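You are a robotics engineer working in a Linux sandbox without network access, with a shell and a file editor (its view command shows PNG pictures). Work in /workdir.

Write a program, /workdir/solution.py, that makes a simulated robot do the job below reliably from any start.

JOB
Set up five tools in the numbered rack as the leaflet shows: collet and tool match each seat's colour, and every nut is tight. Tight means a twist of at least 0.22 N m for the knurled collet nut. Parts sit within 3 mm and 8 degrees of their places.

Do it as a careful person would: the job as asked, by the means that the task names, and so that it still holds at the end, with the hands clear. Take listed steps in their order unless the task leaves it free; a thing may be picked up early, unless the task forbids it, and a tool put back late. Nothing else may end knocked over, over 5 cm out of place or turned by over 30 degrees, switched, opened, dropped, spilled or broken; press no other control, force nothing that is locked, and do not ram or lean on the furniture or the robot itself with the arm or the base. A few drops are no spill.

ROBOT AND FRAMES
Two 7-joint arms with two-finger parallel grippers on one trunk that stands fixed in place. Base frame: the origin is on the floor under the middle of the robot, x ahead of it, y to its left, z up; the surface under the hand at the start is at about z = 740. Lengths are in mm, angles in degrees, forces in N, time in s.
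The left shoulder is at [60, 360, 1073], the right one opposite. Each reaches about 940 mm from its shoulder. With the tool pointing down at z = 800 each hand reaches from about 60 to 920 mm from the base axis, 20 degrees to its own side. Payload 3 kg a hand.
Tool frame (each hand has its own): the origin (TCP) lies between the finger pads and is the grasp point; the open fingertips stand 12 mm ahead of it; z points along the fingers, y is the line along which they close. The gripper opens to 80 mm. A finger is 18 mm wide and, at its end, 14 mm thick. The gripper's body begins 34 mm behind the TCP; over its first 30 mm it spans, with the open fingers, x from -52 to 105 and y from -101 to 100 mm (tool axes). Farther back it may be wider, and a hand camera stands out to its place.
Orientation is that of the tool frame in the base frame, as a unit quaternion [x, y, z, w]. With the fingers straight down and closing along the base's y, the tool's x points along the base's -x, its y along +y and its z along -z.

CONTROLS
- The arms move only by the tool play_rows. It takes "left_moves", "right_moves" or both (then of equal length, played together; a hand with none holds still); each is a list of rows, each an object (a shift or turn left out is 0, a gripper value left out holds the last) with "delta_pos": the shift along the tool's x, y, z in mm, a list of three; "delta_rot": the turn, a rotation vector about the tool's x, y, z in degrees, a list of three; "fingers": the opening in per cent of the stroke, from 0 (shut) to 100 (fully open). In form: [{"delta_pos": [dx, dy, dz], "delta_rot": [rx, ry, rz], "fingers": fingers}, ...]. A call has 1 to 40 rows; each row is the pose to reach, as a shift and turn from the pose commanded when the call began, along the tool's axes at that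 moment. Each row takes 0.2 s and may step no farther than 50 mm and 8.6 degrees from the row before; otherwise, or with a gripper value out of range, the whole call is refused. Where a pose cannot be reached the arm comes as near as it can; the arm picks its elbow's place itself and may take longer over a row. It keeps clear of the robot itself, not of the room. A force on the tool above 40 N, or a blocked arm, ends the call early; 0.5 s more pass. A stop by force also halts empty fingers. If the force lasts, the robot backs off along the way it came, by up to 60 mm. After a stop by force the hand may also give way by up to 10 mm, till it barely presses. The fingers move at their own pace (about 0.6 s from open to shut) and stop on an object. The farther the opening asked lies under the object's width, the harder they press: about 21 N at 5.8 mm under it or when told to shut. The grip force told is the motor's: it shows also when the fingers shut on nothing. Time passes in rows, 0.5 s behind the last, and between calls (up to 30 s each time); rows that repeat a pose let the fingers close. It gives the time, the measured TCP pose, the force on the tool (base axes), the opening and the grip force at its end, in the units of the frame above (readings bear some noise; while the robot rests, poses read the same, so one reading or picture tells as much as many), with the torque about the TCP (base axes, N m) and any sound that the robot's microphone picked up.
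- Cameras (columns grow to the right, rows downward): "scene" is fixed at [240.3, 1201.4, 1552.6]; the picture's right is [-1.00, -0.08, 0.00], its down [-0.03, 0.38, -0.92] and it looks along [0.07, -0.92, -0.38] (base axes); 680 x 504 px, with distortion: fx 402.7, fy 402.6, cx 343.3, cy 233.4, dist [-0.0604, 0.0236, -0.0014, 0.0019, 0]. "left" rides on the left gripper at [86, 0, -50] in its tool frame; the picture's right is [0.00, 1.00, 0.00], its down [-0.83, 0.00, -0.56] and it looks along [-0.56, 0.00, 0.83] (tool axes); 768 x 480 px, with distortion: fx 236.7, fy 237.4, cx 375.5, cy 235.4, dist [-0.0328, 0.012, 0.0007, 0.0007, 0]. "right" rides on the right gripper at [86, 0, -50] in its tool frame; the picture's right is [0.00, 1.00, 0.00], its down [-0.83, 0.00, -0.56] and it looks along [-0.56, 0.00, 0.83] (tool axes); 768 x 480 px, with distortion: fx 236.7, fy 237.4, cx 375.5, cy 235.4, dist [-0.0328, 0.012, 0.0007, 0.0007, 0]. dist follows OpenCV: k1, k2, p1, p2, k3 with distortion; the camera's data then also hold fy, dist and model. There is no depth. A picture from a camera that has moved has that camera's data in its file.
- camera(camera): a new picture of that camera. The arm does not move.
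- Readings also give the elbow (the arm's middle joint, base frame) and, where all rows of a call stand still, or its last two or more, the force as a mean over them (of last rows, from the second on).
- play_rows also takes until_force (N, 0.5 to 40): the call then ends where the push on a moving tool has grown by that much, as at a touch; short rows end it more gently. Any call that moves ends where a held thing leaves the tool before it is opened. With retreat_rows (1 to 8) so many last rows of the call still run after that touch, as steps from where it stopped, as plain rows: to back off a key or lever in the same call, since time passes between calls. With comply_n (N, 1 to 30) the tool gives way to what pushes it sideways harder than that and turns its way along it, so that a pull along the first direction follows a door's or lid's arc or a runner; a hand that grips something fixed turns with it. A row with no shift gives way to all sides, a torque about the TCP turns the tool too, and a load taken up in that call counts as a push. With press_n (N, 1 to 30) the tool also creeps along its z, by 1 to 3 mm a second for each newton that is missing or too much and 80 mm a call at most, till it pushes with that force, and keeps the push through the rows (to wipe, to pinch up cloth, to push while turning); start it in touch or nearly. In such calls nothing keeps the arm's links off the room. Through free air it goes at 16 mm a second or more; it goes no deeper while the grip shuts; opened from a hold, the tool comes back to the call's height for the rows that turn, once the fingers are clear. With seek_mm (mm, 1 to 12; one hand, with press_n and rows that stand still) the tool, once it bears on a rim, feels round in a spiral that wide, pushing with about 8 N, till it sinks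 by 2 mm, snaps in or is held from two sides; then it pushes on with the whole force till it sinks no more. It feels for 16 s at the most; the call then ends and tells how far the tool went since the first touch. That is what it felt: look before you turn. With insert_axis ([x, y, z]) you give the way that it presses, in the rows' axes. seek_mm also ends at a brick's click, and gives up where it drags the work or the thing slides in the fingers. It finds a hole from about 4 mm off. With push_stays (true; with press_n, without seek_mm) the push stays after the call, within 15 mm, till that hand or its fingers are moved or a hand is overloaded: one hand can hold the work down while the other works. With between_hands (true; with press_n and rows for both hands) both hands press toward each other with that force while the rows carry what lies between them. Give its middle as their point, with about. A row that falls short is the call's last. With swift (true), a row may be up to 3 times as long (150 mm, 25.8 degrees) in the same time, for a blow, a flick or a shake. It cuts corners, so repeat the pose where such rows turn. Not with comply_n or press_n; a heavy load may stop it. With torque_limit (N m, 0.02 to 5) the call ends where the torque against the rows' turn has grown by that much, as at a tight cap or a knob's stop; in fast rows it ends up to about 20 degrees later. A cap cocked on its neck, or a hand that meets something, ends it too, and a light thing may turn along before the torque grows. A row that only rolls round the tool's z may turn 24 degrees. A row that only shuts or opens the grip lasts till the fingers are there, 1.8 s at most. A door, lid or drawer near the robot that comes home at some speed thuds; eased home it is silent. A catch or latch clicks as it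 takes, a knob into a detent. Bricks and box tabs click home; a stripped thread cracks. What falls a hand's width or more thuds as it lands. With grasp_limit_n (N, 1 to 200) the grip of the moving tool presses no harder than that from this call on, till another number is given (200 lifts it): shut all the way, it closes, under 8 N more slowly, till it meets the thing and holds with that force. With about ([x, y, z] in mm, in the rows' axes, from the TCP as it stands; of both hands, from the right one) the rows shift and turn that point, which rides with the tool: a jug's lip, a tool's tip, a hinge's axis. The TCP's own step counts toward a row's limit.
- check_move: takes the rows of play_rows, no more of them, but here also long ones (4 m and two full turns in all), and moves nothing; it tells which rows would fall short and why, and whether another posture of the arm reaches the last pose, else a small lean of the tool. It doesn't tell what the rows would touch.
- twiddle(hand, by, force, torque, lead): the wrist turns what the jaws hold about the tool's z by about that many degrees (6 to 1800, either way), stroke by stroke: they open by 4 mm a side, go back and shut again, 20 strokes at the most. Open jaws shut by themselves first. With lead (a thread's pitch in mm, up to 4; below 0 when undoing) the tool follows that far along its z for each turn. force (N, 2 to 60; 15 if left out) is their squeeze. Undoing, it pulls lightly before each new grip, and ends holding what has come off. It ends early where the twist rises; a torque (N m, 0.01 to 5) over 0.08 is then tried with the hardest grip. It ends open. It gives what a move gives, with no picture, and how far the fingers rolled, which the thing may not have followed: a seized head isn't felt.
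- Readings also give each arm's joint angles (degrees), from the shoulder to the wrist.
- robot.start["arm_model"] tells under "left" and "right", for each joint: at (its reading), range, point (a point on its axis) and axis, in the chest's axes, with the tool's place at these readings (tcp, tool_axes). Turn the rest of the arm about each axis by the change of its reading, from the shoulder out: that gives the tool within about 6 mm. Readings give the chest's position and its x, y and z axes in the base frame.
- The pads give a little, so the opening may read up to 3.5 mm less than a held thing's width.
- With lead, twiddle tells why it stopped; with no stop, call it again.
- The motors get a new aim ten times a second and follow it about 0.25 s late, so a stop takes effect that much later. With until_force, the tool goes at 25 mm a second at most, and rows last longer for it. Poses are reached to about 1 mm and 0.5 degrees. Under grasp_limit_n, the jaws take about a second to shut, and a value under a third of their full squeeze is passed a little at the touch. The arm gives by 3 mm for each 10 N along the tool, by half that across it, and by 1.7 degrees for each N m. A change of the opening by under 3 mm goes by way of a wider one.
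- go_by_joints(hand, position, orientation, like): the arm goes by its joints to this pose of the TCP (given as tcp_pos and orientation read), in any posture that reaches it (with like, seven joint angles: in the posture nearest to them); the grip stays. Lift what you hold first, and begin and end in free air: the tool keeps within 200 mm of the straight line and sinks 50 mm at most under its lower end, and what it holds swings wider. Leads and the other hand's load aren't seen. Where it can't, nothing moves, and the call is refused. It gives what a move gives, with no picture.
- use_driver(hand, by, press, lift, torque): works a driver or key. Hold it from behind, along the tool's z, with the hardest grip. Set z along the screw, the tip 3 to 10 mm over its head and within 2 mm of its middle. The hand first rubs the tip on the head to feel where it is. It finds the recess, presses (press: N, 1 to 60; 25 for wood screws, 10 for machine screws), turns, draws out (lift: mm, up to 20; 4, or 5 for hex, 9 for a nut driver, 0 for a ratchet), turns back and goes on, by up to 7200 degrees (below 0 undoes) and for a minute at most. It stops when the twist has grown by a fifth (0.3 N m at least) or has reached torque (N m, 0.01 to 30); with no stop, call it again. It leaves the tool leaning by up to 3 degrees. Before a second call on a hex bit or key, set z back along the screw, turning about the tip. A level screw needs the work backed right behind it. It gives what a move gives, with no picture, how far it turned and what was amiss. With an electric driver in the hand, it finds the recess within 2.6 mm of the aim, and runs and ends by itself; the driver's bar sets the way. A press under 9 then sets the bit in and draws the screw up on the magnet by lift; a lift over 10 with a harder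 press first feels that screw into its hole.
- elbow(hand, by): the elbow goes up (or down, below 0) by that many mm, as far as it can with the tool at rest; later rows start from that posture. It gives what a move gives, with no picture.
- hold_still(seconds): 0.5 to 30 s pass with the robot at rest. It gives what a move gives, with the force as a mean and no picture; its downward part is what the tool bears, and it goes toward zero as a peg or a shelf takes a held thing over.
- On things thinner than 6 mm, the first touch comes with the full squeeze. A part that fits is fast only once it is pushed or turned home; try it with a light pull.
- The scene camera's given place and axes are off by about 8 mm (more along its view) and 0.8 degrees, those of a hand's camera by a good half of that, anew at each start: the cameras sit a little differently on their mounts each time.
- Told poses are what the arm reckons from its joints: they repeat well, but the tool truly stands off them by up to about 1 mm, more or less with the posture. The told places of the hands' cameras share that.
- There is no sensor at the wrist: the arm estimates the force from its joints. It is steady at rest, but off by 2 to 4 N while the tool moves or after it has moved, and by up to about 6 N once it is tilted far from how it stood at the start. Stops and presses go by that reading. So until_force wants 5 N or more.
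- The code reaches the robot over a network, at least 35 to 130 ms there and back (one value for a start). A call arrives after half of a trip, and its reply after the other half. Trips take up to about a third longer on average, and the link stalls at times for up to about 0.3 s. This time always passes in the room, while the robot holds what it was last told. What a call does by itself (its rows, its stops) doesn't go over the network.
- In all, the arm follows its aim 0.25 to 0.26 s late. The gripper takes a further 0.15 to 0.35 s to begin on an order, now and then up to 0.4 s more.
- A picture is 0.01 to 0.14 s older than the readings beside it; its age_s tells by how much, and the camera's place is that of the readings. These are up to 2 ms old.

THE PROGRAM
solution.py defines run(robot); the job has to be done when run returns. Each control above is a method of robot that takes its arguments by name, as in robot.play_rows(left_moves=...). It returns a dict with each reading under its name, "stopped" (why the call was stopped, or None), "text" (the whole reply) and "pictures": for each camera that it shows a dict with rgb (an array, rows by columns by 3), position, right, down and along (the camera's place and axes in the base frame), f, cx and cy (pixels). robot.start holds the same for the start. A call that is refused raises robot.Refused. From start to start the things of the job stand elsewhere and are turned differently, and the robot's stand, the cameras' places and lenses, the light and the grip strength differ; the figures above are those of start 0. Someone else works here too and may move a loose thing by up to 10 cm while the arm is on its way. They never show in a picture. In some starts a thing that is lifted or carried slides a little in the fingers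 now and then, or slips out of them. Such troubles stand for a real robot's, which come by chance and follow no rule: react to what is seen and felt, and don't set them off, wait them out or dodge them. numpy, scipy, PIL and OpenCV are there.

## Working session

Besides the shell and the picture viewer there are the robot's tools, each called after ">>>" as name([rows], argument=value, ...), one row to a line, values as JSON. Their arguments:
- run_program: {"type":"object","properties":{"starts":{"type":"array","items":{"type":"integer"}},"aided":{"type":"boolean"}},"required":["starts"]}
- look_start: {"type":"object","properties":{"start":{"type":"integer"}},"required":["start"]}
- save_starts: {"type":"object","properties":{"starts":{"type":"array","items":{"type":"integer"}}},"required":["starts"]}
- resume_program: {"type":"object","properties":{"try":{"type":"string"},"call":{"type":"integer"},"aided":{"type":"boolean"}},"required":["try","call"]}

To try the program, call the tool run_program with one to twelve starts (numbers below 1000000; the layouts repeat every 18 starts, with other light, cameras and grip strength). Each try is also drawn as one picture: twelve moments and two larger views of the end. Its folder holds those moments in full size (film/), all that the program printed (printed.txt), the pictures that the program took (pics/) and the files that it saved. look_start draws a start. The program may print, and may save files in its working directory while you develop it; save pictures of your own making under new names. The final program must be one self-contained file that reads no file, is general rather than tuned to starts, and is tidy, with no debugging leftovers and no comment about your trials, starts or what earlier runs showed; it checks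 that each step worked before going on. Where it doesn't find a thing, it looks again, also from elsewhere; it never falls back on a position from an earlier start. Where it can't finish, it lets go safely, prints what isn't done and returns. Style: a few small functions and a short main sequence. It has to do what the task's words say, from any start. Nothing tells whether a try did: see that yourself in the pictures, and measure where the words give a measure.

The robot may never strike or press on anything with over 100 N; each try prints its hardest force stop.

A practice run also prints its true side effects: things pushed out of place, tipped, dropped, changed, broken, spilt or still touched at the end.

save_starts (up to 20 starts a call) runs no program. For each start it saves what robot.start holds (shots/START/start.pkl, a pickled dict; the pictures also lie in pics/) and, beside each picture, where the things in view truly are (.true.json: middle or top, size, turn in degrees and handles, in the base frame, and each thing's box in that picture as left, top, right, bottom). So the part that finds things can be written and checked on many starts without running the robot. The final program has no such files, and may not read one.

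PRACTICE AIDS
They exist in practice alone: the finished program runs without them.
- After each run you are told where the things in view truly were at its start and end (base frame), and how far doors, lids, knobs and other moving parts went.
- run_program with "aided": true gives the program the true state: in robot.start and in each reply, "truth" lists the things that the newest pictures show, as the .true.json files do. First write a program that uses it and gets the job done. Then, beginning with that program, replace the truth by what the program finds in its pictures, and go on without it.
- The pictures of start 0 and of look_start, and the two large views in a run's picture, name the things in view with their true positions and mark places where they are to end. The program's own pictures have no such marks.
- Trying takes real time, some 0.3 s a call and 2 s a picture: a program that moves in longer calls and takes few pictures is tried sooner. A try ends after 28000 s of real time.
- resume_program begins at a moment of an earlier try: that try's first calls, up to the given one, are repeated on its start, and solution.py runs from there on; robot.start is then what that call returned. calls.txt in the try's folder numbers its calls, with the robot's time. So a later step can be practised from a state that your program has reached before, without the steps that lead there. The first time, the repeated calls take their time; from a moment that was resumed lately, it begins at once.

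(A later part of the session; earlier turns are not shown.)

```bash
cd /workdir && cat src/f_arm.py src/g_plan.py
```

```text
# ---------------------------------------------------------------- the arms

class Failed(Exception):
    """A step did not work."""


def box(xs, ys, zs, step):
    """Points on the faces of a box."""
    sides = zip((xs, ys, zs), (step, step, 2 * step))
    points = lattice(*(np.linspace(low, high, (high - low) // gap + 2) for (low, high), gap in sides))
    points[1:-1, 1:-1, 1:-1] = np.nan
    return points[~np.isnan(points[..., 0])]


CAMERA = np.array([86.0, 0, -50])
FINGER = np.vstack([box((-9, 9), (0, 14), (-2, 12), 5), box((-9, 9), (0, 21), (-14, -2), 7), box((-10, 10), (0, 27), (-34, -14), 7)])
PALM = np.vstack([box((-20, 20), (-102, 102), (-103, -34), 8), box((-52, -20), (-16, 16), (-76, -42), 8),
                  box((70, 108), (-16, 16), (-80, -44), 8), box((20, 80), (-16, 16), (-110, -70), 9),
                  box((-30, 30), (40, 96), (-150, -103), 14), *(circle(46 + z / 20, 16) - z * Z for z in range(105, 330, 22))])
KNUCKLE = np.vstack([circle(58 * np.sin(a), int(1 + 14 * np.sin(a))) - 58 * np.cos(a) * Z for a in (0, 0.4, 0.8, 1.3)])


def fingers(gap):
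    return [(FINGER + gap / 2 * Y) * [1, side, 1] for side in (1, -1)]


@dataclass
class Pose:
    """The place and the axes of a hand, or many of them."""
    place: np.ndarray
    axes: np.ndarray

    def __add__(self, shift):
        return Pose(self.place + shift, self.axes)

    def __getitem__(self, index):
        return Pose(self.place[index], self.axes[index])

    def at(self, points):
        return self.place[..., None, :] + points @ self.axes.mT

    def outside(self, held):
        return replace(held, middle=self.place + self.axes @ held.middle, axis=self.axes @ held.axis)

    def inside(self, part):
        return replace(part, middle=(part.middle - self.place) @ self.axes, axis=part.axis @ self.axes)

    def angle(self, other):
        return norm(rotvec(self.axes.mT @ other.axes))


def joined(*poses):
    return Pose(np.vstack([pose.place for pose in poses]), np.vstack([pose.axes.reshape(-1, 3, 3) for pose in poses]))


def paced(path, step):
    """A path cut into rows of at most a step each; a fast one begins and ends gently."""
    effort = np.maximum(norm(np.diff(path.place, axis=0)) / step, path[1:].angle(path[:-1]) / min(8, step / 2))
    effort = np.r_[0, np.cumsum(effort + 1e-6)]
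    count = int(effort[-1]) + (3 if step > 10 else 1)
    rows = np.minimum(np.minimum(np.arange(count), np.arange(count)[::-1]) + 1, 3 if step > 10 else 1)
    times = np.cumsum(rows) / rows.sum() * effort[-1]
    places = np.column_stack([np.interp(times, effort, column) for column in path.place.T])
    return Pose(places, Slerp(effort, Rotation.from_matrix(path.axes))(times).as_matrix())


class Chain:
    """An arm's joints."""

    def __init__(self, start, side):
        model, chest, origin = start["arm_model"][side], np.array(start["chest axes"]), start["chest position"]
        self.zero, (self.low, self.high) = np.array(model["at"]), np.array(model["range"]).T
        self.points, self.axes = model["point"] @ chest + origin, unit(model["axis"] @ chest)
        self.tool = Pose(model["tcp"] @ chest + origin, Rotation.from_matrix((model["tool_axes"] @ chest).T).as_matrix())

    def forward(self, joints):
        """The hand's poses in many postures, and a point on each joint's axis and that axis."""
        spin, shift, points, axes = np.tile(np.eye(3), (len(joints), 1, 1)), 0, [], []
        for point, axis, angles in zip(self.points, self.axes, (joints - self.zero).T):
            points.append(spin @ point + shift)
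            axes.append(spin @ axis)
            spin = spin @ turn(axis, angles)
            shift = points[-1] - spin @ point
        return Pose(spin @ self.tool.place + shift, spin @ self.tool.axes), points, axes

    def forearm(self, joints):
        """Points on the underside of the forearm and the wrist, which bulge toward the other arm, in many postures."""
        _, points, axes = self.forward(joints)
        back, inward = unit(points[3] - points[5]), axes[5] * -np.sign(self.axes[5, 1] * self.points[0, 1])
        middles = [points[5] + b * back + i * inward for b, i in ((0, 0), (0, 40), (0, 78), (65, 78), (130, 55), (195, 15), (260, 0))]
        return np.hstack([middle[:, None] + KNUCKLE for middle in middles])

    def solve(self, poses):
        """The postures for many poses, and how awkward each is: without end where the pose is out of reach."""
        joints = np.tile([0.0, 10, 0, 110, 0, 60, 0], (len(poses.place), 1))
        joints[:, 0] = np.degrees(np.arctan2(*(poses.place - self.points[0]).T[1::-1]))
        for done in np.linspace(0, 1, 36):
            reached, points, axes = self.forward(joints)
            slopes = np.dstack([np.cross(axes, reached.place - points) / 300, axes]).transpose(1, 2, 0)
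            error = np.c_[(poses.place - reached.place) / 300, np.radians(rotvec(poses.axes @ reached.axes.mT))]
            relax = np.radians(joints) * [0, 0, -0.4, 0, -0.1, 0, 0] * (done < 0.7)
            wanted = error[..., None] - slopes @ relax[..., None]
            change = relax + (slopes.mT @ np.linalg.solve(slopes @ slopes.mT + 2e-3 * np.eye(6), wanted))[..., 0]
            change *= np.eye(7)[6] if done < 0.05 else 0.3 / np.maximum(abs(change).max(1, keepdims=True), 0.3)
            joints += np.degrees(change)
            joints[:, :6] = joints[:, :6].clip(self.low[:6] + 6, self.high[:6] - 6)
        middle = (self.low + self.high) / 2
        joints[:, 6] = (joints[:, 6] - middle[6] + 180) % 360 + middle[6] - 180
        room = np.minimum(self.high - joints, joints - self.low - [0, 0, 0, 30, 0, 0, 0]).min(1)
        cost = (joints[:, 2] / 60) ** 2 + (joints[:, 4] / 90) ** 2 + (1 - room / 20).clip(0)
        return joints, np.where((norm(error) < 3e-3) & (room > 4), cost, np.inf)


class Arm:
    """One arm with its gripper and its camera."""

    def __init__(self, robot, side, bench):
        self.robot, self.side, self.bench = robot, side, bench
        self.sign = 1 if side == "left" else -1
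        self.chain = Chain(robot.start, side)
        self.mount, self.eye, self.gain = np.zeros(6), CAMERA, None
        self.held = None  # the part in the fingers, in the tool frame
        self.other, self.parked = None, False
        self.wariness = 0  # how much higher it travels after it has met something unforeseen
        self.read(robot.start)
        self.aim = self.pose

    def read(self, reply):
        place, turned, joints, self.gap = (reply[f"{self.side}_{name}"]
                                           for name in ("tcp_pos", "orientation", "joint angles", "finger_gap"))
        self.pose, self.joints = Pose(np.array(place, float), Rotation.from_quat(turned).as_matrix()), np.array(joints)

    def play(self, rows, aim, **limits):
        """Play rows that lead to an aim. Tells why the hand did not get there, if it did not."""
        reply = self.robot.play_rows(**{f"{self.side}_moves": rows}, **limits)
        self.read(reply)
        short = norm(self.pose.place - aim.place) > 3 or self.pose.angle(aim) > 2
        stop = reply["stopped"] or next((name for name in reply if short and "out of reach" in name), "")
        self.aim = self.pose if stop else aim
        if self.held and (self.gap < 1.5 or "left the tool" in stop):
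            self.lose()
        return stop

    def lose(self):
        lost, self.held = self.pose.outside(self.held), None
        self.bench.last_seen = lost.middle
        self.follow(self.aim + 10 * Z, 5, gap=2 * lost.shape.radii.max() + 11)
        raise Failed(f"the {lost.shape.name} slipped out of the fingers")

    def follow(self, path, step, gap=None, **limits):
        path = paced(joined(self.aim, path), step)
        opening = {} if gap is None else {"fingers": min(gap / 0.8, 100)}
        for first in range(0, len(path.place), 40):
            poses, start = path[first:first + 40], self.aim
            shifts, turns = (poses.place - start.place) @ start.axes, rotvec(start.axes.T @ poses.axes)
            rows = [{"delta_pos": s, "delta_rot": t, **opening} for s, t in zip(shifts.tolist(), turns.tolist())]
            if stop := self.play(rows, poses[-1], **limits):
                return stop
        return ""

    def move(self, path, step=25, gap=None):
        """Move through free air; the next move then makes up for what this one was off."""
        if stop := self.follow(path, step, gap):
            raise Failed(stop)
        self.aim = self.pose

    def feel(self, pose, step=2.5, force=6):
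        """Move slowly where the hand may meet something. Tells whether it did."""
        return bool(self.follow(pose, step, until_force=force))

    def set_gap(self, gap):
        return self.play([{"fingers": min(gap / 0.8, 100)}], self.aim)

    def roll(self, degrees, step, **limits):
        angles = np.linspace(0, degrees, int(abs(degrees) / step) + 2)[1:].tolist()
        aim = Pose(self.aim.place, self.aim.axes @ turn(Z, degrees))
        return self.play([{"delta_rot": [0, 0, angle]} for angle in angles], aim, **limits)

    def wrist_roll(self):
        """How far the hand is rolled from the middle of its wrist's range."""
        chain = self.chain
        return np.sign(chain.axes[6] @ chain.tool.axes[:, 2]) * (self.joints[6] - (chain.low[6] + chain.high[6]) / 2)

    def lifts(self, poses, margin, gap=None):
        """How far poses have to rise for the arm and its load to clear everything by a margin."""
        load = [self.held.cloud()[::5]] if self.held else []
        relief = grown(self.bench.relief().clip(TABLE + 40), margin) + margin
        hand = joined(poses).at(np.vstack([PALM, *fingers(gap or self.gap), *load]))
        forearm = self.chain.forearm(self.chain.solve(joined(poses))[0])
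        return depth_into(relief, np.hstack([hand, forearm])).clip(0).reshape(poses.place.shape[:-1])

    def raised(self, pose, lift):
        """A pose lifted, and drawn in as far as the arm's length asks for."""
        poses = joined(*(pose + lift * Z + pull * unit(self.chain.points[0] - pose.place) for pull in range(0, 130, 4)))
        return poses[(self.chain.solve(poses)[1] < np.inf).argmax()]

    def way_to(self, goal, joints):
        """The way that turns all joints evenly; a load is carried low and over the open bench if the arm reaches that."""
        even = self.chain.forward(np.linspace(self.joints, joints, 61)[1:])[0]
        for way in self.bench.open_ways(self.aim.place, goal.place)[[0, 2, 5, 12, 30]] if self.held else []:
            path = Pose(way, even.axes)
            if self.chain.solve(path + self.lifts(path, 24)[:, None] * Z)[1].max() < np.inf:
                return path
        return even

    def go(self, goal, gap=None):
        """Go up, across and down to a pose, or as near above it as there is ample room."""
        if not self.other.parked and not self.parked_at(goal):
            self.other.park()
        self.parked = False
        self.back_out()
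        if lift := self.lifts(self.aim, 8):
            self.move(self.raised(self.aim, lift + 5), 15)
        above = self.raised(goal, self.lifts(goal, 10, gap))
        joints = self.chain.solve(joined(above))[0][0]
        near = norm(above.place - self.aim.place) < 130 and above.angle(self.aim) < 40
        path = paced(joined(self.aim, above), 10) if near else self.way_to(above, joints)
        path += ndimage.maximum_filter1d(self.lifts(path, 10 if near else 24, gap), 3)[:, None] * Z + self.wariness * Z
        stop = self.follow(joined(path[:-1], above), 35 if self.held else 48, gap)
        if "out of reach" in stop:
            self.go_by_joints(self.raised(above, 70), joints)
            stop = self.follow(above, 25, gap)
        if stop:
            self.wariness = min(self.wariness + 20, 60)
            self.feel(self.raised(self.aim, 50), 5, 20)
            raise Failed(stop)
        self.aim = self.pose

    def back_out(self):
        """Draw the fingers and their load out from under whatever may be right above them."""
        points = self.aim.at(np.vstack(fingers(self.gap) + ([self.held.cloud()[::5]] if self.held else [])))
        if (shift := self.bench.way_out(points)).any():
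            self.feel(joined(self.aim + 4 * Z, self.aim + 4 * Z + shift), 5, 15)

    def go_by_joints(self, goal, joints):
        self.follow(self.raised(self.aim, 70), 25)
        try:
            self.read(self.robot.go_by_joints(hand=self.side, position=goal.place.tolist(), like=joints.tolist(),
                                              orientation=Rotation.from_matrix(goal.axes).as_quat().tolist()))
        except self.robot.Refused as refusal:
            raise Failed(f"the {self.side} arm finds no way") from refusal
        self.aim = self.pose

    def parked_at(self, pose):
        return norm(pose.place - [330, 520 * self.sign, 1050]) < 1

    def park(self):
        self.go(Pose(np.array([330.0, 520 * self.sign, 1050]), down()))
        self.parked = True

    def picture(self):
        gripper = [self.pose.at(points) for points in (np.array([[20, 0, -30]]), *fingers(self.gap))]
        return {**self.robot.camera(camera=self.side)["pictures"][self.side], "gripper": gripper}

    def view(self, picture=None):
        view = View(picture or self.picture(), self.mount, self.gain)
        view.unmask(*view.picture["gripper"])
        return view

    def look_at(self, point, like, height=115, offsets=(-45, 45)):
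        """Views down onto a point from places along the tool's y, with the hand turned much like a given pose."""
        axes = np.array([down(yaw, pitch) for yaw in range(0, 360, 15) for pitch in (8, 20, 34)])
        stations = [Pose(point + height * Z + axes @ (offset * Y - self.eye), axes) for offset in offsets]
        lifts = np.max([self.lifts(poses, 14) for poses in stations], 0)
        stations = [poses + lifts[:, None] * Z for poses in stations]
        costs = stations[0].angle(like) / 30 + lifts / 30 + np.max([self.chain.solve(poses)[1] for poses in stations], 0)
        if costs.min() == np.inf:
            raise Failed(f"the {self.side} hand can't look at {point.round()}")
        views = []
        for pose in sorted((poses[costs.argmin()] for poses in stations), key=lambda pose: norm(pose.place - self.aim.place)):
            self.go(pose)
            views.append(self.view())
        return views


# ---------------------------------------------------------------- choosing how to take a part

NOSE, NOSE_WIDTH = 45, 24.5  # how far from its middle a holder is taken, and how thick it is there


@dataclass(eq=False)
class Grip:
    held: Part  # in the tool frame
    width: float
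    cost: float = 0.0
    level: bool = False  # whether it takes a lying part as if that lay level
    play: float = 11.0  # how much wider than the part the fingers open


def pinch(shape, height, lean, width, cost=0.0, shallow=False):
    """A grip across a part's axis with the fingers leaning from it; a shallow one keeps them off the bench under it."""
    axis, across = turn(Y, -lean) @ -Z, turn(Y, -lean) @ X * np.sign(lean)
    overhang = shallow * max(0, (FINGER @ across).max() - width / 2 + 2)
    return Grip(Part(shape, overhang * across - height * axis, axis), width, cost + abs(lean) / 30, shallow)


def grips(shape):
    """The grips with which a part can be put into its place."""
    if shape is HOLDER:
        return [pinch(shape, NOSE, lean, NOSE_WIDTH) for lean in range(-90, 1, 10)]
    tool = shape in TOOLS.values()
    bite, width = (7.5, 33) if shape is NUT else (26, 2 * shape.radii.max()) if tool else (10, 18.4)
    lying = () if shape is NUT else (60, 70, 80, 90) if tool else (45, 55, 65)
    return ([pinch(shape, shape.half - bite + (FINGER @ turn(Y, -lean) @ Z).max(), lean, width, abs(lean - 1) / 30)
             for lean in range(-60, 51, 10)]
            + [pinch(shape, 13, side * lean, width, 5 - lean / 30, True) for side in (1, -1) for lean in lying])


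def spare_grips(shape):
    """Further grips, with which a part can be taken to a better spot: across it, or from end to end of it or its flange."""
    if shape is HOLDER:
        return ([Grip(Part(shape, 28.7 * Z - 15.5 * axis, axis), 18, 3, True) for axis in (Y, -Y)]
                + [pinch(shape, height, side * lean, width, cost) for side in (1, -1) for lean in range(60, 121, 15)
                   for height, width, cost in ((14, 45.5, 0), (-6, 30, 0.5), (-14, 28, 1))])
    radius = shape.radii.max()
    return ([Grip(Part(shape, (reach - radius) * Z, axis), 2 * shape.half, reach / 3, True)
             for reach in np.array([14, 17]) + radius / 5 for axis in (Y, -Y) if shape.half < 20]
            + [pinch(shape, (80 - lean) / 9, side * lean, 2 * radius, 1, True) for side in (1, -1) for lean in range(45, 136, 15)])


def odd_grips(shape):
    """Grips for a part in a tight spot. It may lie askew between the fingers, which turn it as they close."""
    radius, slender = shape.radii.max(), shape.half > 20
    heights = {HOLDER: (-10, 14), NUT: (0,)}.get(shape, np.array([-0.35, 0.1, 0.45]) * shape.half)
    leans = [(lean, 2) for lean in (63, 68, 78, 90, 105, 120, 130, 137)] + [(lean, 0.7 * radius) for lean in (80, 90, 100)]
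    for height, (lean, above), skew in itertools.product(heights, leans, range(0, 360, 15)):
        axis, below = turn(Y, -lean) @ turn(X, skew) @ -Z, turn(Y, -lean) @ X
        held = Part(shape, max(0, (FINGER @ below).max() - radius + above) * below - height * axis, axis)
        cloud, endwise = held.cloud(), abs(axis[1]) > 0.99
        between = cloud[(abs(cloud[:, 0]) < 10) & (cloud[:, 2] < 14), 1]
        width = 2 * shape.half if endwise else 0.9 * min(2 * radius, 26)
        if np.ptp(between) < 77 and (endwise or not slender or abs(axis[1]) < 0.8):
            held.middle -= (between.min() + between.max()) / 2 * Y
            yield Grip(held, width, 8 * abs(axis[1]) * norm(axis[::2]) + np.ptp(between) / 20 + above / 3, shape is not HOLDER,
                       min(np.ptp(between) + 11, 80) - width)


def levelled(part):
    """A part that lies a little aslant as it would lie if it were tipped level."""
    if abs(part.axis[2]) > 0.35:
        return part
    axis, radius = unit(part.axis * [1, 1, 0]), part.shape.radii.max()
    return replace(part, middle=part.middle + radius * part.axis[2] * axis + (radius - part.shape.depth(part.axis)) * Z, axis=axis)


def hand_poses(held, part):
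    """The poses of the hand, spun round a part's axis, in which what it holds is where the part is."""
    level = np.cross(part.axis, Z) + 1e-4 * Y
    axes = frames(part.axis, level).T @ turn(Z, np.arange(0, 360, 10)) @ frames(held.axis, Y + 1e-4 * X)
    return Pose(part.middle - axes @ held.middle, axes)


def surroundings(bench, parts):
    """Maps of what is round some parts, one for the palm and one for the fingers: with the least margin, then with wider ones."""
    maps = [bench.relief(parts), bench.relief(parts, under_rack=parts[0].middle[2] < TABLE + 22)]
    return [[grown(relief, margin) + np.where(relief > TABLE, rise, min(rise, 1.5)) for relief in maps]
            for margin, rise in ((2, 1), (12, 3), (6, 3), (4, 2))]


def intrusion(poses, gap, maps):
    return np.maximum(depth_into(maps[0], poses.at(PALM)), depth_into(maps[1], poses.at(np.vstack(fingers(gap)))))


def crowding(poses, gap, reliefs):
    """The cost of how near the hand comes to other things: without end where it would touch them."""
    rolls = abs(poses.axes[:, 2, 1])
    costs = np.where((rolls < 0.52) & (poses.axes[:, 2, 2] < 0.1), 6 * rolls, np.inf)
    for back, chosen in ((0, True), (15, rolls > 0.1), (35, rolls > 0.1)):
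        chosen = chosen & (costs < np.inf)
        costs[chosen] += np.where(intrusion((poses + back * upward(poses))[chosen], gap, reliefs[0]) > 0, np.inf, 0)
    close = costs < np.inf
    for maps, cost in zip(reliefs[1:], (0.5, 1.0, 2.0)):
        close[close] = intrusion(poses[close], gap, maps) > 0
        costs[close] += cost
    return costs


def upward(poses):
    """The way up that keeps a part midway between the fingers."""
    return unit(Z - poses.axes[..., 2:, 1] * poses.axes[..., 1])


def strain(arm, poses, reliefs):
    """The cost of how awkward poses are for an arm and of how near its forearm comes to other things."""
    joints, costs = arm.chain.solve(poses)
    nearness = np.interp(depth_into(reliefs[1][0], arm.chain.forearm(joints)), [-25, 0], [0, 2], right=np.inf)
    return np.maximum(costs, arm.chain.solve(poses + 60 * Z)[1]) + nearness


def best_poses(arms, ways, parts):
    """For each arm and grip, the cost and the pose of the best way to have the hand at one of some parts."""
    bench, reliefs = arms[0].bench, surroundings(arms[0].bench, parts)
    options = [joined(*(hand_poses(grip.held, levelled(part) if grip.level else part) for part in parts)) for grip in ways]
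    tight = np.concatenate([crowding(poses, grip.width + grip.play, reliefs) for grip, poses in zip(ways, options)])
    poses, found = joined(*options)[tight < np.inf], []
    for fumble in bench.fumbles if len(poses.place) else []:
        tight[tight < np.inf] += (norm(poses.place - fumble.place) < 15) * (2 + 2 * (poses.angle(fumble) < 15))
    for arm in arms:
        costs = tight.copy()
        if len(poses.place):
            costs[tight < np.inf] += strain(arm, poses, reliefs) + poses.angle(arm.pose) / (90 if len(arms) == 1 else 600)
        found += [(row.min(), poses[row.argmin()]) for row, poses in zip(costs.reshape(len(ways), -1), options)]
    return found


@dataclass
class Plan:
    cost: float
    arm: Arm
    part: Part
    grip: Grip
    pose: Pose
    ways: list
    goals: list


def best_plan(arms, parts, ways, goals):
    """The best way to take one of some parts to one of some goals; its cost is without end if there is none."""
    plans = [Plan(grip.cost + cost + 0.3 * arm.parked, arm, part, grip, pose, ways, goals) for part in parts
             for (arm, grip), (cost, pose) in zip(itertools.product(arms, ways), best_poses(arms, ways, [part]))]
    plans = sorted(plans, key=lambda plan: plan.cost)[:100]
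    likely = [grip for grip in ways if any(plan.grip is grip for plan in plans)]
    puts = dict(zip(itertools.product(arms, likely), best_poses(arms, likely, goals)))
    return min((replace(plan, cost=plan.cost + puts[plan.arm, plan.grip][0]) for plan in plans), key=lambda plan: plan.cost)


def best_route(arms, parts, goal):
    """The best plan toward a goal: straight there, or to a spot from which that is easy, or else to any free spot."""
    shape, bench = goal.shape, arms[0].bench
    direct = best_plan(arms, parts, grips(shape), [goal])
    if direct.cost < (6 if shape is HOLDER else np.inf):
        return direct
    places = free_places(bench, shape, 90)
    costs = [best_plan(arms, [place], grips(shape), [goal]).cost for place in places]
    handy = [place for place, cost in zip(places, costs) if cost <= min(costs) + 1]
    relay = best_plan(arms, parts, spare_grips(shape), handy)
    if direct.cost < relay.cost + 3:
        return direct
    for goals in (handy, places + free_places(bench, shape, 112)):
        if relay.cost == np.inf:
            relay = best_plan(arms, parts, [*spare_grips(shape), *odd_grips(shape)], goals)
    return relay


@dataclass
class Push:
    cost: float
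    arm: Arm
    pose: Pose
    gap: float
    shift: np.ndarray


def roomier(bench, part, relief):
    """For each way in which a part can slide to where there is more room: shifts along it, and what each is worth."""
    heights, core = np.float32(bench.relief([part]) - part.middle[2]), part.core()
    crowd = cv2.GaussianBlur(heights.clip(0, 8) * 3, None, 6) + cv2.GaussianBlur(heights.clip(0, 50) / 2, None, 25)
    for shifts in circle(1, 36)[:, None] * np.arange(0, 181, 6)[:, None]:
        free = np.cumprod(depth_into(relief, core + shifts[:, None]) <= max(depth_into(relief, core), 0))
        falls = bench.floor(part.middle + 1.2 * shifts) < part.middle[2] - 40
        worth = -crowd[Bench.cells(core + shifts[:, None])].mean(1) - norm(shifts) / 80 - 6 * falls
        worth = (worth - worth[0]) * free
        if worth.max() > 1:
            yield shifts[:worth.argmax() + 1], worth[:worth.argmax() + 1]


def pushes(arms, part):
    """The ways to push a part to where there is more room, with shut fingers or with one of the open ones."""
    reliefs, cloud = surroundings(arms[0].bench, [part]), part.cloud() - part.middle
    for (shifts, worths), side in itertools.product(roomier(arms[0].bench, part, reliefs[0][1]), (0, 1, -1)):
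        way, aside, gap = unit(shifts[-1]), unit(np.cross(Z, shifts[-1])), 80 * abs(side)
        rear = part.middle + ((cloud[abs(cloud @ aside) < 20] @ way).min() - 18) * way + (cloud[:, 2].min() + 2) * Z
        axes = np.array([frames(Z, way).T @ down(yaw + swing, pitch) @ turn(X, 15 * side) for yaw in range(0, 360, 90)
                         for swing in (-20, 0, 20) for pitch in (-25, 0, 25, 45, 60)])
        tips = axes @ [0, 47 * side, TIP] - 9 * axes[..., 0] * np.sign(axes[:, 2:, 0].round(2))
        poses = joined(*(Pose(rear + offset * aside - tips, axes) for offset in (0, -4, 4, -8, 8)))
        costs = np.repeat([0, 0.5, 0.5, 2, 2], len(axes)) + 3 * abs(poses.axes[..., 1] @ way * (poses.axes[..., 1] @ aside))
        lifts, best, reach = np.zeros(len(costs)), np.zeros(len(costs)), np.zeros((len(costs), 3))
        for shift, worth in zip(shifts, worths):
            low = lifts < 0.75 * np.ptp(cloud[:, 2]) - 2
            lifts[low] = np.maximum(lifts[low], intrusion(poses[low] + shift, gap, reliefs[0]))
            better = (lifts < 0.75 * np.ptp(cloud[:, 2]) - 2) & (worth - lifts / 5 > best)
            best[better], reach[better] = worth - lifts[better] / 5, shift + lifts[better, None] * Z
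        poses, costs, reach = (poses + reach * Z)[best > 0.5], (costs - best)[best > 0.5], reach[best > 0.5]
        for arm in arms if len(costs) else []:
            total = costs + strain(arm, poses, reliefs) + abs(side) / 2
            yield Push(total.min(), arm, poses[total.argmin()], gap, reach[total.argmin()] * [1, 1, 0])


def free_places(bench, shape, tilt):
    """Ways to put a part down at a tilt on a free spot that both hands reach."""
    room = ndimage.distance_transform_edt(bench.relief() <= TABLE) * Bench.CELL
    merit = room.clip(0, 60 + shape.half) - norm(Bench.GRID - [430, 0, TABLE]) / 6
    spot = Bench.GRID[np.unravel_index(merit.argmax(), merit.shape)]
    axes = circle(np.sin(np.radians(tilt)), 8 if tilt else 1) + np.cos(np.radians(tilt)) * Z
    return [Part(shape, spot + shape.depth(axis) * Z, axis) for axis in axes]
```

```bash
cd /workdir && cat src/h_look.py src/i_job.py
```

```text
# ---------------------------------------------------------------- looking round

SHAPES = [HOLDER, NUT, *COLLETS.values(), *TOOLS.values()]
SURE = 0.6  # the credit from which a part is plain to see


def shoot(arm, stations):
    """Pictures from stations: the camera's place, and the hand's yaw and pitch."""
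    pictures = []
    for eye, yaw, pitch in stations:
        axes = down(yaw * arm.sign, pitch)
        arm.go(Pose(eye - axes @ CAMERA, axes), gap=80)
        pictures.append(arm.picture())
    return pictures


def sweep(arm, shift=0):
    """Pictures of an arm's half of the bench."""
    places = [(450, 150), (450, 370), (450, 590), (740, 590), (740, 370), (740, 150)]
    stations = [(np.array([x, y * arm.sign, 1040]) + shift, -80, 15) for x, y in places]
    return shoot(arm, stations + [(np.array([600, 300 * arm.sign, 1040]) + shift, 0, 10)])


def survey(arms, bench):
    """Find the rack, tune the cameras on it and map the bench. Tells the colours of the seats."""
    pictures = {arm: sweep(arm) for arm in arms}
    for shift in (-70 * Z, 60 * X, None):
        views = [View(picture, arm.mount, colour_gain(pictures[arm])) for arm in arms for picture in pictures[arm]]
        score, rack = find_rack(views)
        print("rack", score, rack)  # DEV
        if score > 1:
            break
        if shift is None:
            raise Failed("the rack is not to be seen")
        pictures = {arm: pictures[arm] + sweep(arm, shift) for arm in arms}
    colours, racks, views = read_labels(views, rack), [], []
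    for arm in arms[::-1]:
        near = rack.at(np.array([-33, arm.sign * 80, 0]))
        stations = [([0, 0, 220], -80, 10), ([-100, 0, 160], 0, 0), ([50, 0, 180], 0, 30), ([0, 0, 220], 70, 10)]
        arm.gain = colour_gain(pictures[arm])
        pictures[arm] += shoot(arm, [(near + offset, yaw, pitch) for offset, yaw, pitch in stations])
        own = [View(picture, arm.mount, arm.gain) for picture in pictures[arm]]
        arm.mount, rack = calibrate(own, find_rack(own[-4:], rack)[1], colours)
        arm.eye = (own[-1].eye - arm.pose.place) @ arm.pose.axes
        print("calibrated", arm.side, arm.mount, rack, colours, calibrate.info)  # DEV
        racks, views = racks + [rack], views + [arm.view(picture) for picture in pictures[arm]]
    bench.rack = Fixture(np.mean([rack.top for rack in racks], 0), np.mean([rack.yaw for rack in racks]))
    bench.note_fixtures(views)
    arm = nearest(arms, bench.stand.top)
    views += map(arm.view, shoot(arm, [(bench.stand.top + [x, 150 * arm.sign, 190], -90, 0) for x in (-90, 0, 90)]))
    note_parts(bench, views, SHAPES, bench.area(), fallen=False)
    bench.note_clutter(views)
    return colours


def note_parts(bench, views, shapes, area, fallen):
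    """Replace what is known of some kinds of loose parts in an area by what the views show there."""
    found = [part for part in bench.loose
             if part.shape not in shapes or not all((area[0] < part.middle[:2]) & (part.middle[:2] < area[1]))]
    for shape in shapes:
        if shape in TOOLS.values():
            found += search(shape, views, bench, around(bench.stand.top, 130), TABLE + 4, (0,))
        if fallen or shape is HOLDER:
            levels = (TABLE, bench.stand.top[2], RACK_TOP) if fallen else (TABLE,)
            found += [part for level in levels for part in search(shape, views, bench, area, level, shape.rests)]
        if shape is not HOLDER and 0 in shape.rests:
            found += search(shape, views, bench, area, TABLE, (0,))
    bench.loose = distinct([part for part in found if not bench.rules_out(part)], bench)
    for part in bench.loose:
        bench.clutter[norm(Bench.GRID[..., :2] - part.middle[:2]) < part.shape.half + 22] = TABLE
    print("parts", *(f"\n   {p.shape.name} {p.middle} {p.axis} {p.score:.2f}" for p in bench.loose if p.shape in shapes))  # DEV


def nearest(arms, point):
    """The arm that best reaches a point."""
    return min(arms, key=lambda arm: max(norm(arm.chain.points[0] - point), 740) + 10 * arm.parked)


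def around(point, reach):
    return point[:2] - reach, point[:2] + reach


def hunt(arms, bench, shape):
    """Look for the parts of a kind near where one was last seen and, unless all are then plain to see, all over the bench."""
    spot, bench.last_seen, views = bench.last_seen, None, []
    if spot is not None:
        arm = nearest(arms, spot)
        middle = np.r_[spot[:2].clip([400, -560], [700, 560]), 1000]
        stations = [([-70, 0, 0], 0, 8), ([70, 0, 0], 0, 25), ([30, -60, 0], -70, 15), ([30, 60, 0], -70, 15)]
        views += map(arm.view, shoot(arm, [(middle + offset, yaw, pitch) for offset, yaw, pitch in stations]))
        note_parts(bench, views, [shape], around(spot, 170), fallen=True)
    if sum(bench.credit(part) > SURE for part in bench.loose if part.shape is shape) < bench.lacks(shape):
        shift = RANDOM.uniform([-50, -60, -60], [20, 60, 0])
        views += [arm.view(picture) for arm in arms for picture in sweep(arm, shift)]
        bench.note_fixtures(views)
        note_parts(bench, views, [shape], bench.area(), fallen=True)
        bench.note_clutter(views)


def inspect(arm, part, like):
    """Look closely at a loose part; tells where it is."""
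    bench, tall = arm.bench, part.shape is HOLDER
    views = arm.look_at(part.at(part.shape.mark[1]), like, 150 if tall else 125)
    seen = refit(part, bench.best_views(views, part.at(part.shape.mark[1])) or views)
    print(f"inspect {part.shape.name} {seen.middle} {seen.axis} {seen.score:.2f} moved {seen.middle - part.middle}", TRUE(arm, seen))  # DEV
    bench.loose.remove(part)
    if bench.rules_out(seen):
        bench.doubt(part)
        raise Failed(f"the {part.shape.name} is not where it was seen")
    bench.loose.append(seen)
    return seen


def check_hold(arm):
    """Look at how a holder has swung in the fingers. Tells whether that differs from what was known."""
    held, pose, view = arm.held, arm.pose, arm.view()
    if held.shape is not HOLDER:
        print(f"hold {held.shape.name} 0 gap {arm.gap}", TRUE(arm, pose.outside(held)))  # DEV
        return False
    axes = (turn(Y, np.arange(-12, 97, 2)) @ -Z)[:, None]
    middles = lattice([-4, -2, 0, 2], [0], -NOSE - np.arange(-2, 13, 2)).reshape(-1, 3) @ frames(axes[:, 0], np.cross(axes[:, 0], Y))
    middles, axes = middles.reshape(-1, 3), np.broadcast_to(axes, middles.shape).reshape(-1, 3)
    scores = likeness(HOLDER, [view], pose.at(middles), axes @ pose.axes.T)
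    weights = (scores - scores.max() + 0.03).clip(0) * (axes @ axes[scores.argmax()] > 0.99)
    arm.held = Part(HOLDER, weights @ middles / weights.sum(), unit(weights @ axes))
    print(f"hold holder {scores.max():.2f} lean {LEAN(held):.1f} {LEAN(arm.held):.1f} {arm.held.at(NOSE)} gap {arm.gap}", TRUE(arm, pose.outside(arm.held)))  # DEV
    return norm(arm.held.at(-HOLDER.half) - held.at(-HOLDER.half)) > 4


def find_slots(view, holder):
    """Where the middle of a holder that stands in a seat is, and the yaw of its slots, from a view down onto it."""
    def light(points):
        return view.log_colour(view.pixels(points + 24.5 * Z)).mean(-1)

    middles = holder.middle + lattice(*[np.linspace(-4, 4, 33)] * 2, [0]).reshape(-1, 3)
    rings = light(middles[:, None, None] + np.array([circle(radius, 60) for radius in np.arange(21, 24.1, 0.5)]))
    middle = middles[(rings[:, 3:] - rings[:, :-3]).clip(0, 0.7).mean(2).max(1).argmax()]
    yaws = np.arange(0, 180, 0.5)
    strips = lattice([-11.5, -10, 10, 11.5, -7, -5.5, -2, 2, 5.5, 7], np.r_[-20.5:-17:1, 17.5:21:1], [0])[:, :, 0]
    strips = light(middle + strips @ turn(Z, yaws).mT[:, None]).mean(2)
    contrast = ndimage.gaussian_filter1d(strips[:, 4:].mean(1) - strips[:, :4].mean(1), 4, mode="wrap")
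    print("slot", middle - holder.middle, yaws[contrast.argmax()], contrast.max())  # DEV
    return middle, yaws[contrast.argmax()]


def shows_in_place(arm, part):
    """Whether the hand that has just left a part plainly sees it in its place."""
    seen = centred(part, [arm.view()], lattice([-1.5, 0, 1.5], [-1.5, 0, 1.5], range(-3, 10, 2)).reshape(-1, 3))
    print(f"there {part.shape.name} {seen.score:.2f}", TRUE(arm, part))  # DEV
    return seen.score > 0.55


# ---------------------------------------------------------------- handling the parts

TIGHT = 0.22  # N m
TIP = FINGER[:, 2].max()


def reach_for(plan, taken):
    """Bring the open fingers round a part. Those that close along a part that lies aslant first tip it level."""
    arm, part, pose, gap = plan.arm, plan.part, plan.pose, plan.grip.width + plan.grip.play
    tipping = (part.axis[2] - taken.axis[2]) * (pose.place[2] - TABLE) * (0.1 * Z - taken.axis) * (part.shape is HOLDER)
    entry = pose + arm.bench.way_out(pose.at(np.vstack(fingers(gap)))) + tipping
    arm.go(entry + 40 * upward(pose), gap)
    arm.move(entry + max(arm.aim.place[2] - pose.place[2] - 25, 30) * upward(pose), 12)
    met = arm.feel(entry, 5, 8)
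    if norm(arm.pose.place - entry.place) < 4 and norm(entry.place - pose.place) > 1:
        met = arm.feel(pose, 3, 15)
    if met and norm(arm.pose.place - pose.place) > 4:
        withdraw(arm)
        raise Failed(f"the hand met something on its way to the {part.shape.name}")
    if plan.grip.level and part.shape.radii.max() < 7:  # a thin part is taken right off what it lies on
        arm.feel(pose + -5 * Z, 0.6, 6)
        arm.move(arm.pose + 0.8 * Z, 2)


def take(plan):
    """Grip a part and lift it clear."""
    arm, part, pose, grip = plan.arm, plan.part, plan.pose, plan.grip
    taken = levelled(part) if grip.level and grip.held.axis[1] else part
    reach_for(plan, taken)
    if arm.set_gap(0):
        arm.move(arm.pose + Z, 2)
        arm.set_gap(0)
    print(f"take {part.shape.name} {arm.side} width {grip.width:.0f}+{grip.play:.0f} gap {arm.gap} lean {LEAN(grip.held):.0f} skew {grip.held.axis[1]:.2f} cost {plan.cost:.1f} off {(arm.pose.place - pose.place) @ pose.axes} z {pose.axes[:, 2]} q {arm.joints}")  # DEV
    if not 0.85 * grip.width - 1.1 < arm.gap < 1.09 * grip.width + 0.7 * max(grip.play - Grip.play, 0):
        let_go(arm, grip.width)
        arm.bench.doubt(part)
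        raise Failed(f"the fingers did not get hold of the {part.shape.name}")
    arm.bench.loose.remove(part)
    arm.held = (pose + pose.axes @ ((arm.pose.place - pose.place) @ pose.axes * [1, 0, 1])).inside(taken)
    if part.shape is not HOLDER or part.axis[2] < 0.5:
        arm.back_out()
    arm.feel(arm.aim + 18 * Z, 5, 20)
    if grip.width == NOSE_WIDTH:
        rear_up(arm)
    else:
        arm.move(arm.raised(arm.aim, 40), 15)


def rear_up(arm):
    """Lift a holder by its nose, swinging it about its far end till the hand stands straight above it."""
    start, end = arm.aim, arm.aim.outside(arm.held).at(-HOLDER.half)
    pitch = np.degrees(np.arcsin(start.axes[2, 0]))
    swings = turn(start.axes[:, 1], np.linspace(0, -max(pitch, 0), 6))
    arc = Pose(end + swings @ (start.place - end), swings @ start.axes)
    arm.move(joined(arc, arm.raised(arc[-1], 70)), 15)


def withdraw(arm):
    arm.back_out()
    arm.move(arm.raised(arm.aim + 25 * upward(arm.aim), 20), 12)


def let_go(arm, width=0):
    arm.held = None
    arm.set_gap(max(arm.gap, width) + Grip.play)
    withdraw(arm)


def placing(arm, *choices):
    """The best pose of the hand for putting what it holds at a goal, from the first choice of goals that allows one."""
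    for goals in choices:
        cost, pose = best_poses([arm], [Grip(arm.held, arm.gap)], [goal.above(2) for goal in goals])[0]
        if cost < np.inf:
            return pose + -2 * Z
    raise Failed(f"the {arm.held.shape.name} can't be put there as it lies in the fingers")


def put_down(arm, *choices):
    pose = placing(arm, *choices)
    arm.go(pose + 20 * Z)
    arm.feel(pose + 12 * Z, 5, 10)
    arm.feel(pose + Z, 2)
    part = pose.outside(arm.held)
    arm.bench.loose.append(part)
    if part.shape is not HOLDER:
        arm.bench.last_seen = part.middle
    let_go(arm)


def dislodge(arms, bench, part):
    """Push a part that the fingers can't get round to where there is more room."""
    arm = nearest(arms, part.middle)
    part = inspect(arm, part, arm.pose)
    push = min((push for push in pushes(arms, part) if push.cost < np.inf), key=lambda push: push.cost, default=None)
    print(f"dislodge {part.shape.name} credit {bench.credit(part):.2f}", *([push.cost, push.arm.side, push.gap, push.pose.place, push.pose.axes[:, 1], push.pose.axes[:, 2], push.shift] if push else []))  # DEV
    if not push or bench.credit(part) < 0.5:
        bench.doubt(part)
        raise Failed(f"the fingers can't get at the {part.shape.name}")
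    arm, entry = push.arm, push.pose + bench.way_out(push.pose.at(np.vstack(fingers(push.gap))))
    arm.go(entry + 40 * Z, push.gap + 1)
    arm.feel(joined(entry + 40 * Z, entry, push.pose), 4, 8)
    arm.feel(arm.aim + push.shift, 4, 15)
    bench.last_seen = part.middle + push.shift
    withdraw(arm)


def fetch(arms, bench, goal):
    """Pick up a part for a goal, by way of a better spot if need be. Tells which arm holds it."""
    shape = goal.shape
    for _ in range(7):
        parts = [part for part in bench.loose if part.shape is shape]
        if bench.last_seen is not None or not parts:
            hunt(arms, bench, shape)
            continue
        parts = [part for part in parts if bench.credit(part) > max(map(bench.credit, parts)) - 0.15]
        plan = best_route(arms, parts, goal)
        if plan.cost == np.inf:
            dislodge(arms, bench, max(parts, key=bench.credit))
            continue
        plan = best_plan([plan.arm], [inspect(plan.arm, plan.part, plan.pose)], plan.ways, plan.goals)
        if plan.cost < np.inf:
            bench.fumbles.append(plan.pose)
            take(plan)
            bench.fumbles.pop()
            if goal in plan.goals:
                return plan.arm
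            put_down(plan.arm, plan.goals)
    raise Failed(f"no {shape.name} could be picked up")


def insert(arm, part):
    """Lower the part in the hand to where it slides or is turned into its place, feeling round if it meets a rim."""
    fit, heavy = part.shape.fit, part.shape is HOLDER
    for reach in (1, 2, 3):
        for _ in range(3):
            pose = placing(arm, *([part.above(max(fit.rest, 2.5) + drop)] for drop in (0, 4, 8)))
            depth = fit.rim - (pose.outside(arm.held).middle - part.middle)[2]
            arm.go(pose + (depth + 14) * Z)
            if not (heavy and check_hold(arm)):
                break
        nudges = lattice(range(-reach, reach + 1), np.arange(1 - reach, reach) * 0.9, [0]).reshape(-1, 3)
        for nudge in sorted(nudges, key=norm)[:9 * reach] @ upright(pose).T * (5 if heavy else 1.3):
            arm.move(pose + nudge + (depth + 8) * Z, 10)
            arm.feel(pose + nudge, 4 if depth > 40 else 2.5, 9 if heavy else 6)
            print(f"insert {part.shape.name} nudge {nudge} off {arm.pose.place - pose.place} gap {arm.gap} q {arm.joints}")  # DEV
            if arm.pose.place[2] - pose.place[2] < fit.slack:
                arm.bench.seated.append(part)
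                return let_go(arm)
            arm.move(pose + nudge + (depth + 10) * Z, 10)
    raise Failed(f"the {part.shape.name} does not go in")


def upright(pose):
    """The axes of a hand once it is stood with its fingers straight down."""
    return frames(-Z, np.cross(Z, pose.axes[:, 1])).T


def feel_top(arm, part, lowest, yaw=None):
    """How far above a seated part's top the fingertips meet something; None if they get down to a lowest height."""
    pose = Pose(part.at(part.shape.half + TIP), upright(arm.aim) if yaw is None else down(yaw))
    arm.go(pose + (22 if yaw is None else 50) * Z, gap=20 if part.shape is NUT else 1)
    met = arm.feel(pose + lowest * Z, 4 if yaw is None else 2, 7)
    height = arm.pose.place[2] - pose.place[2]
    print(f"top {met} {arm.pose.place - pose.place}")  # DEV
    arm.move(pose + (height + 20) * Z, 12)
    return height if met else None


def stands_proud(arms, part):
    return feel_top(nearest(arms, part.middle), part, 1 if part.shape is NUT else 2.5) is not None


def settle(arms, bench, part):
    """Feel whether a part is at its seat, easing it down if it hangs above it. If it isn't, it counts as lost."""
    arm = nearest(arms, part.middle)
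    for yaw in (0, 90, 45, -45, 0):
        height = feel_top(arm, part, -6, yaw * -arm.sign)
        if height is None:
            break
        if height < part.shape.fit.rest + 3:
            return True
        arm.set_gap(60)
        arm.feel(arm.aim + -38 * Z, 4)
        arm.set_gap(0)
        print(f"ease {arm.gap}")  # DEV
        let_go(arm, 2 * part.shape.radii.max())
    bench.unseat(part)
    return False


def turn_onto_keys(arms, bench, holder):
    """Turn a holder that stands on its seat's keys till its slots take them."""
    standing = holder.above(HOLDER.fit.rest)
    arm, pose = nearest(arms, holder.at(52)), Pose(standing.at(52), down(bench.rack.yaw))
    for nudge in np.vstack([np.zeros((2, 3)), circle(1.0, 4)]):
        middle, yaw = find_slots(arm.look_at(standing.at(HOLDER.half), pose, 115, (0,))[0], standing)
        twist = (yaw - bench.rack.yaw + 120) % 180 - 120
        start, end = pose + (middle - standing.middle), Pose(pose.place + nudge, turn(Z, -twist) @ pose.axes)
        arm.go(start + 30 * Z, gap=68)
        arm.feel(start, 5, 8)
        arm.set_gap(0)
        if not 20 < arm.gap < 30:
            let_go(arm, NOSE_WIDTH)
            bench.unseat(holder)
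            raise Failed("the holder is not in its seat")
        arm.follow(joined(start + 4 * Z, end + 4 * Z), 12)
        arm.feel(end + -(HOLDER.fit.rest + 1) * Z, 2, 9)
        print(f"turned gap {arm.gap} off {arm.pose.place - end.place}")  # DEV
        let_go(arm)
        if not stands_proud(arms, holder):
            return
    raise Failed("the holder does not drop onto the keys")


def stroke(arm, place, torque):
    """Wind the wrist back, grip a nut and turn it. Tells how far it went and whether it held against a torque."""
    arm.set_gap(46)
    arm.roll(-140 - arm.wrist_roll(), 23)
    arm.move(Pose(place, frames(-Z, arm.aim.axes[:, 0]).T), 10)
    arm.set_gap(0)
    if not 29 < arm.gap < 37:
        arm.bench.unseat(arm.bench.stack(place)[-1])
        raise Failed("the nut is not on its holder")
    start = arm.pose
    stop = arm.roll(280, 12, torque_limit=torque)
    turned = (rotvec(start.axes.T @ arm.pose.axes)[2] + 30) % 360 - 30
    print(f"stroke gap {arm.gap} turned {turned:.0f} off {arm.pose.place - place} {stop and stop[:110]} q {arm.joints}")  # DEV
    return turned, "torque" in stop


def tighten(arms, nut):
    """Screw a nut down till it twice holds against more than the twist asked for, then as hard as the fingers can."""
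    arm, pose = nearest(arms, nut.middle), Pose(nut.at(NUT.half + 7.8), down(60))
    arm.go(pose + 50 * Z, gap=46)
    arm.move(pose + 22 * Z, 12)
    arm.feel(pose, 4)
    total = holds = 0
    try:
        for _ in range(12):
            turned, held = stroke(arm, pose.place, TIGHT + 0.03)
            total, holds = total + turned, held * (1 + holds * (turned < 70))
            if holds == 2:
                arm.roll(45, 4)
                break
    finally:
        let_go(arm, 35)
    if holds < 2 or (total < 600 and stands_proud(arms, nut)):
        raise Failed("the nut does not come home tight")


# ---------------------------------------------------------------- the steps of the leaflet

def place_of(shape, seat):
    return Part(shape, seat + shape.fit.home * Z, Z)


def bring(arms, bench, part):
    """Bring a part to its seat, unless one that was lost above the seat has fallen into place."""
    if bench.last_seen is not None and norm((bench.last_seen - part.middle)[:2]) < 45:
        bench.seated.append(part)
        bench.last_seen = None
        if settle(arms, bench, part):
            return
    arm = fetch(arms, bench, part.above(part.shape.fit.rest or 10))
    if part.shape is HOLDER:
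        check_hold(arm)
    insert(arm, part)
    if not part.shape.fit.rest and (not shows_in_place(arm, part) or stands_proud(arms, part)):
        if not settle(arms, bench, part):
            raise Failed(f"the {part.shape.name} is not in its place")


def fit_part(arms, bench, shape, seat):
    if all(part.shape is not shape for part in bench.stack(seat)):
        bring(arms, bench, place_of(shape, seat))
    elif not settle(arms, bench, bench.stack(seat)[-1]):
        raise Failed(f"the {shape.name} is not in its place")
    if shape is HOLDER:
        turn_onto_keys(arms, bench, bench.stack(seat)[-1])
    if shape is NUT:
        tighten(arms, bench.stack(seat)[-1])


def empty_hands(arms, bench):
    """Put down on a free spot whatever a hand still holds."""
    for arm in 2 * arms:
        if arm.held:
            tilts = (0, 90, 60, 30) if arm.held.shape.half < 20 else (90, 60, 30)
            with contextlib.suppress(Failed):
                put_down(arm, *(free_places(bench, arm.held.shape, tilt) for tilt in tilts))


def persist(arms, bench, shape, seat, colour):
    """Try to fit a part till it has worked."""
    for tries_left in reversed(range(10)):
        try:
            CHECKPOINT(shape, arms, bench, seat, colour)  # DEV
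            return fit_part(arms, bench, shape, seat)
        except Failed as failure:
            print(f"{colour} seat: {failure}")
            empty_hands(arms, bench)
            if not tries_left:
                raise


def run(robot):
    bench = Bench()
    arms = left, right = Arm(robot, "left", bench), Arm(robot, "right", bench)
    left.other, right.other = right, left
    try:
        colours = survey(arms, bench)
        for shapes in (dict.fromkeys(colours, HOLDER), COLLETS, TOOLS, dict.fromkeys(colours, NUT)):
            for seat, colour in reversed(list(zip(bench.rack.at(SEATS), colours))):
                persist(arms, bench, shapes[colour], seat, colour)
        print("All five tools are set up and their nuts are tight.")
    except Failed as failure:
        print(f"Not done: {failure}. Still to fit:", ", ".join(f"{bench.lacks(s)} x {s.name}" for s in SHAPES if bench.lacks(s)))
    for arm in arms:
        with contextlib.suppress(Failed):
            arm.park()
```

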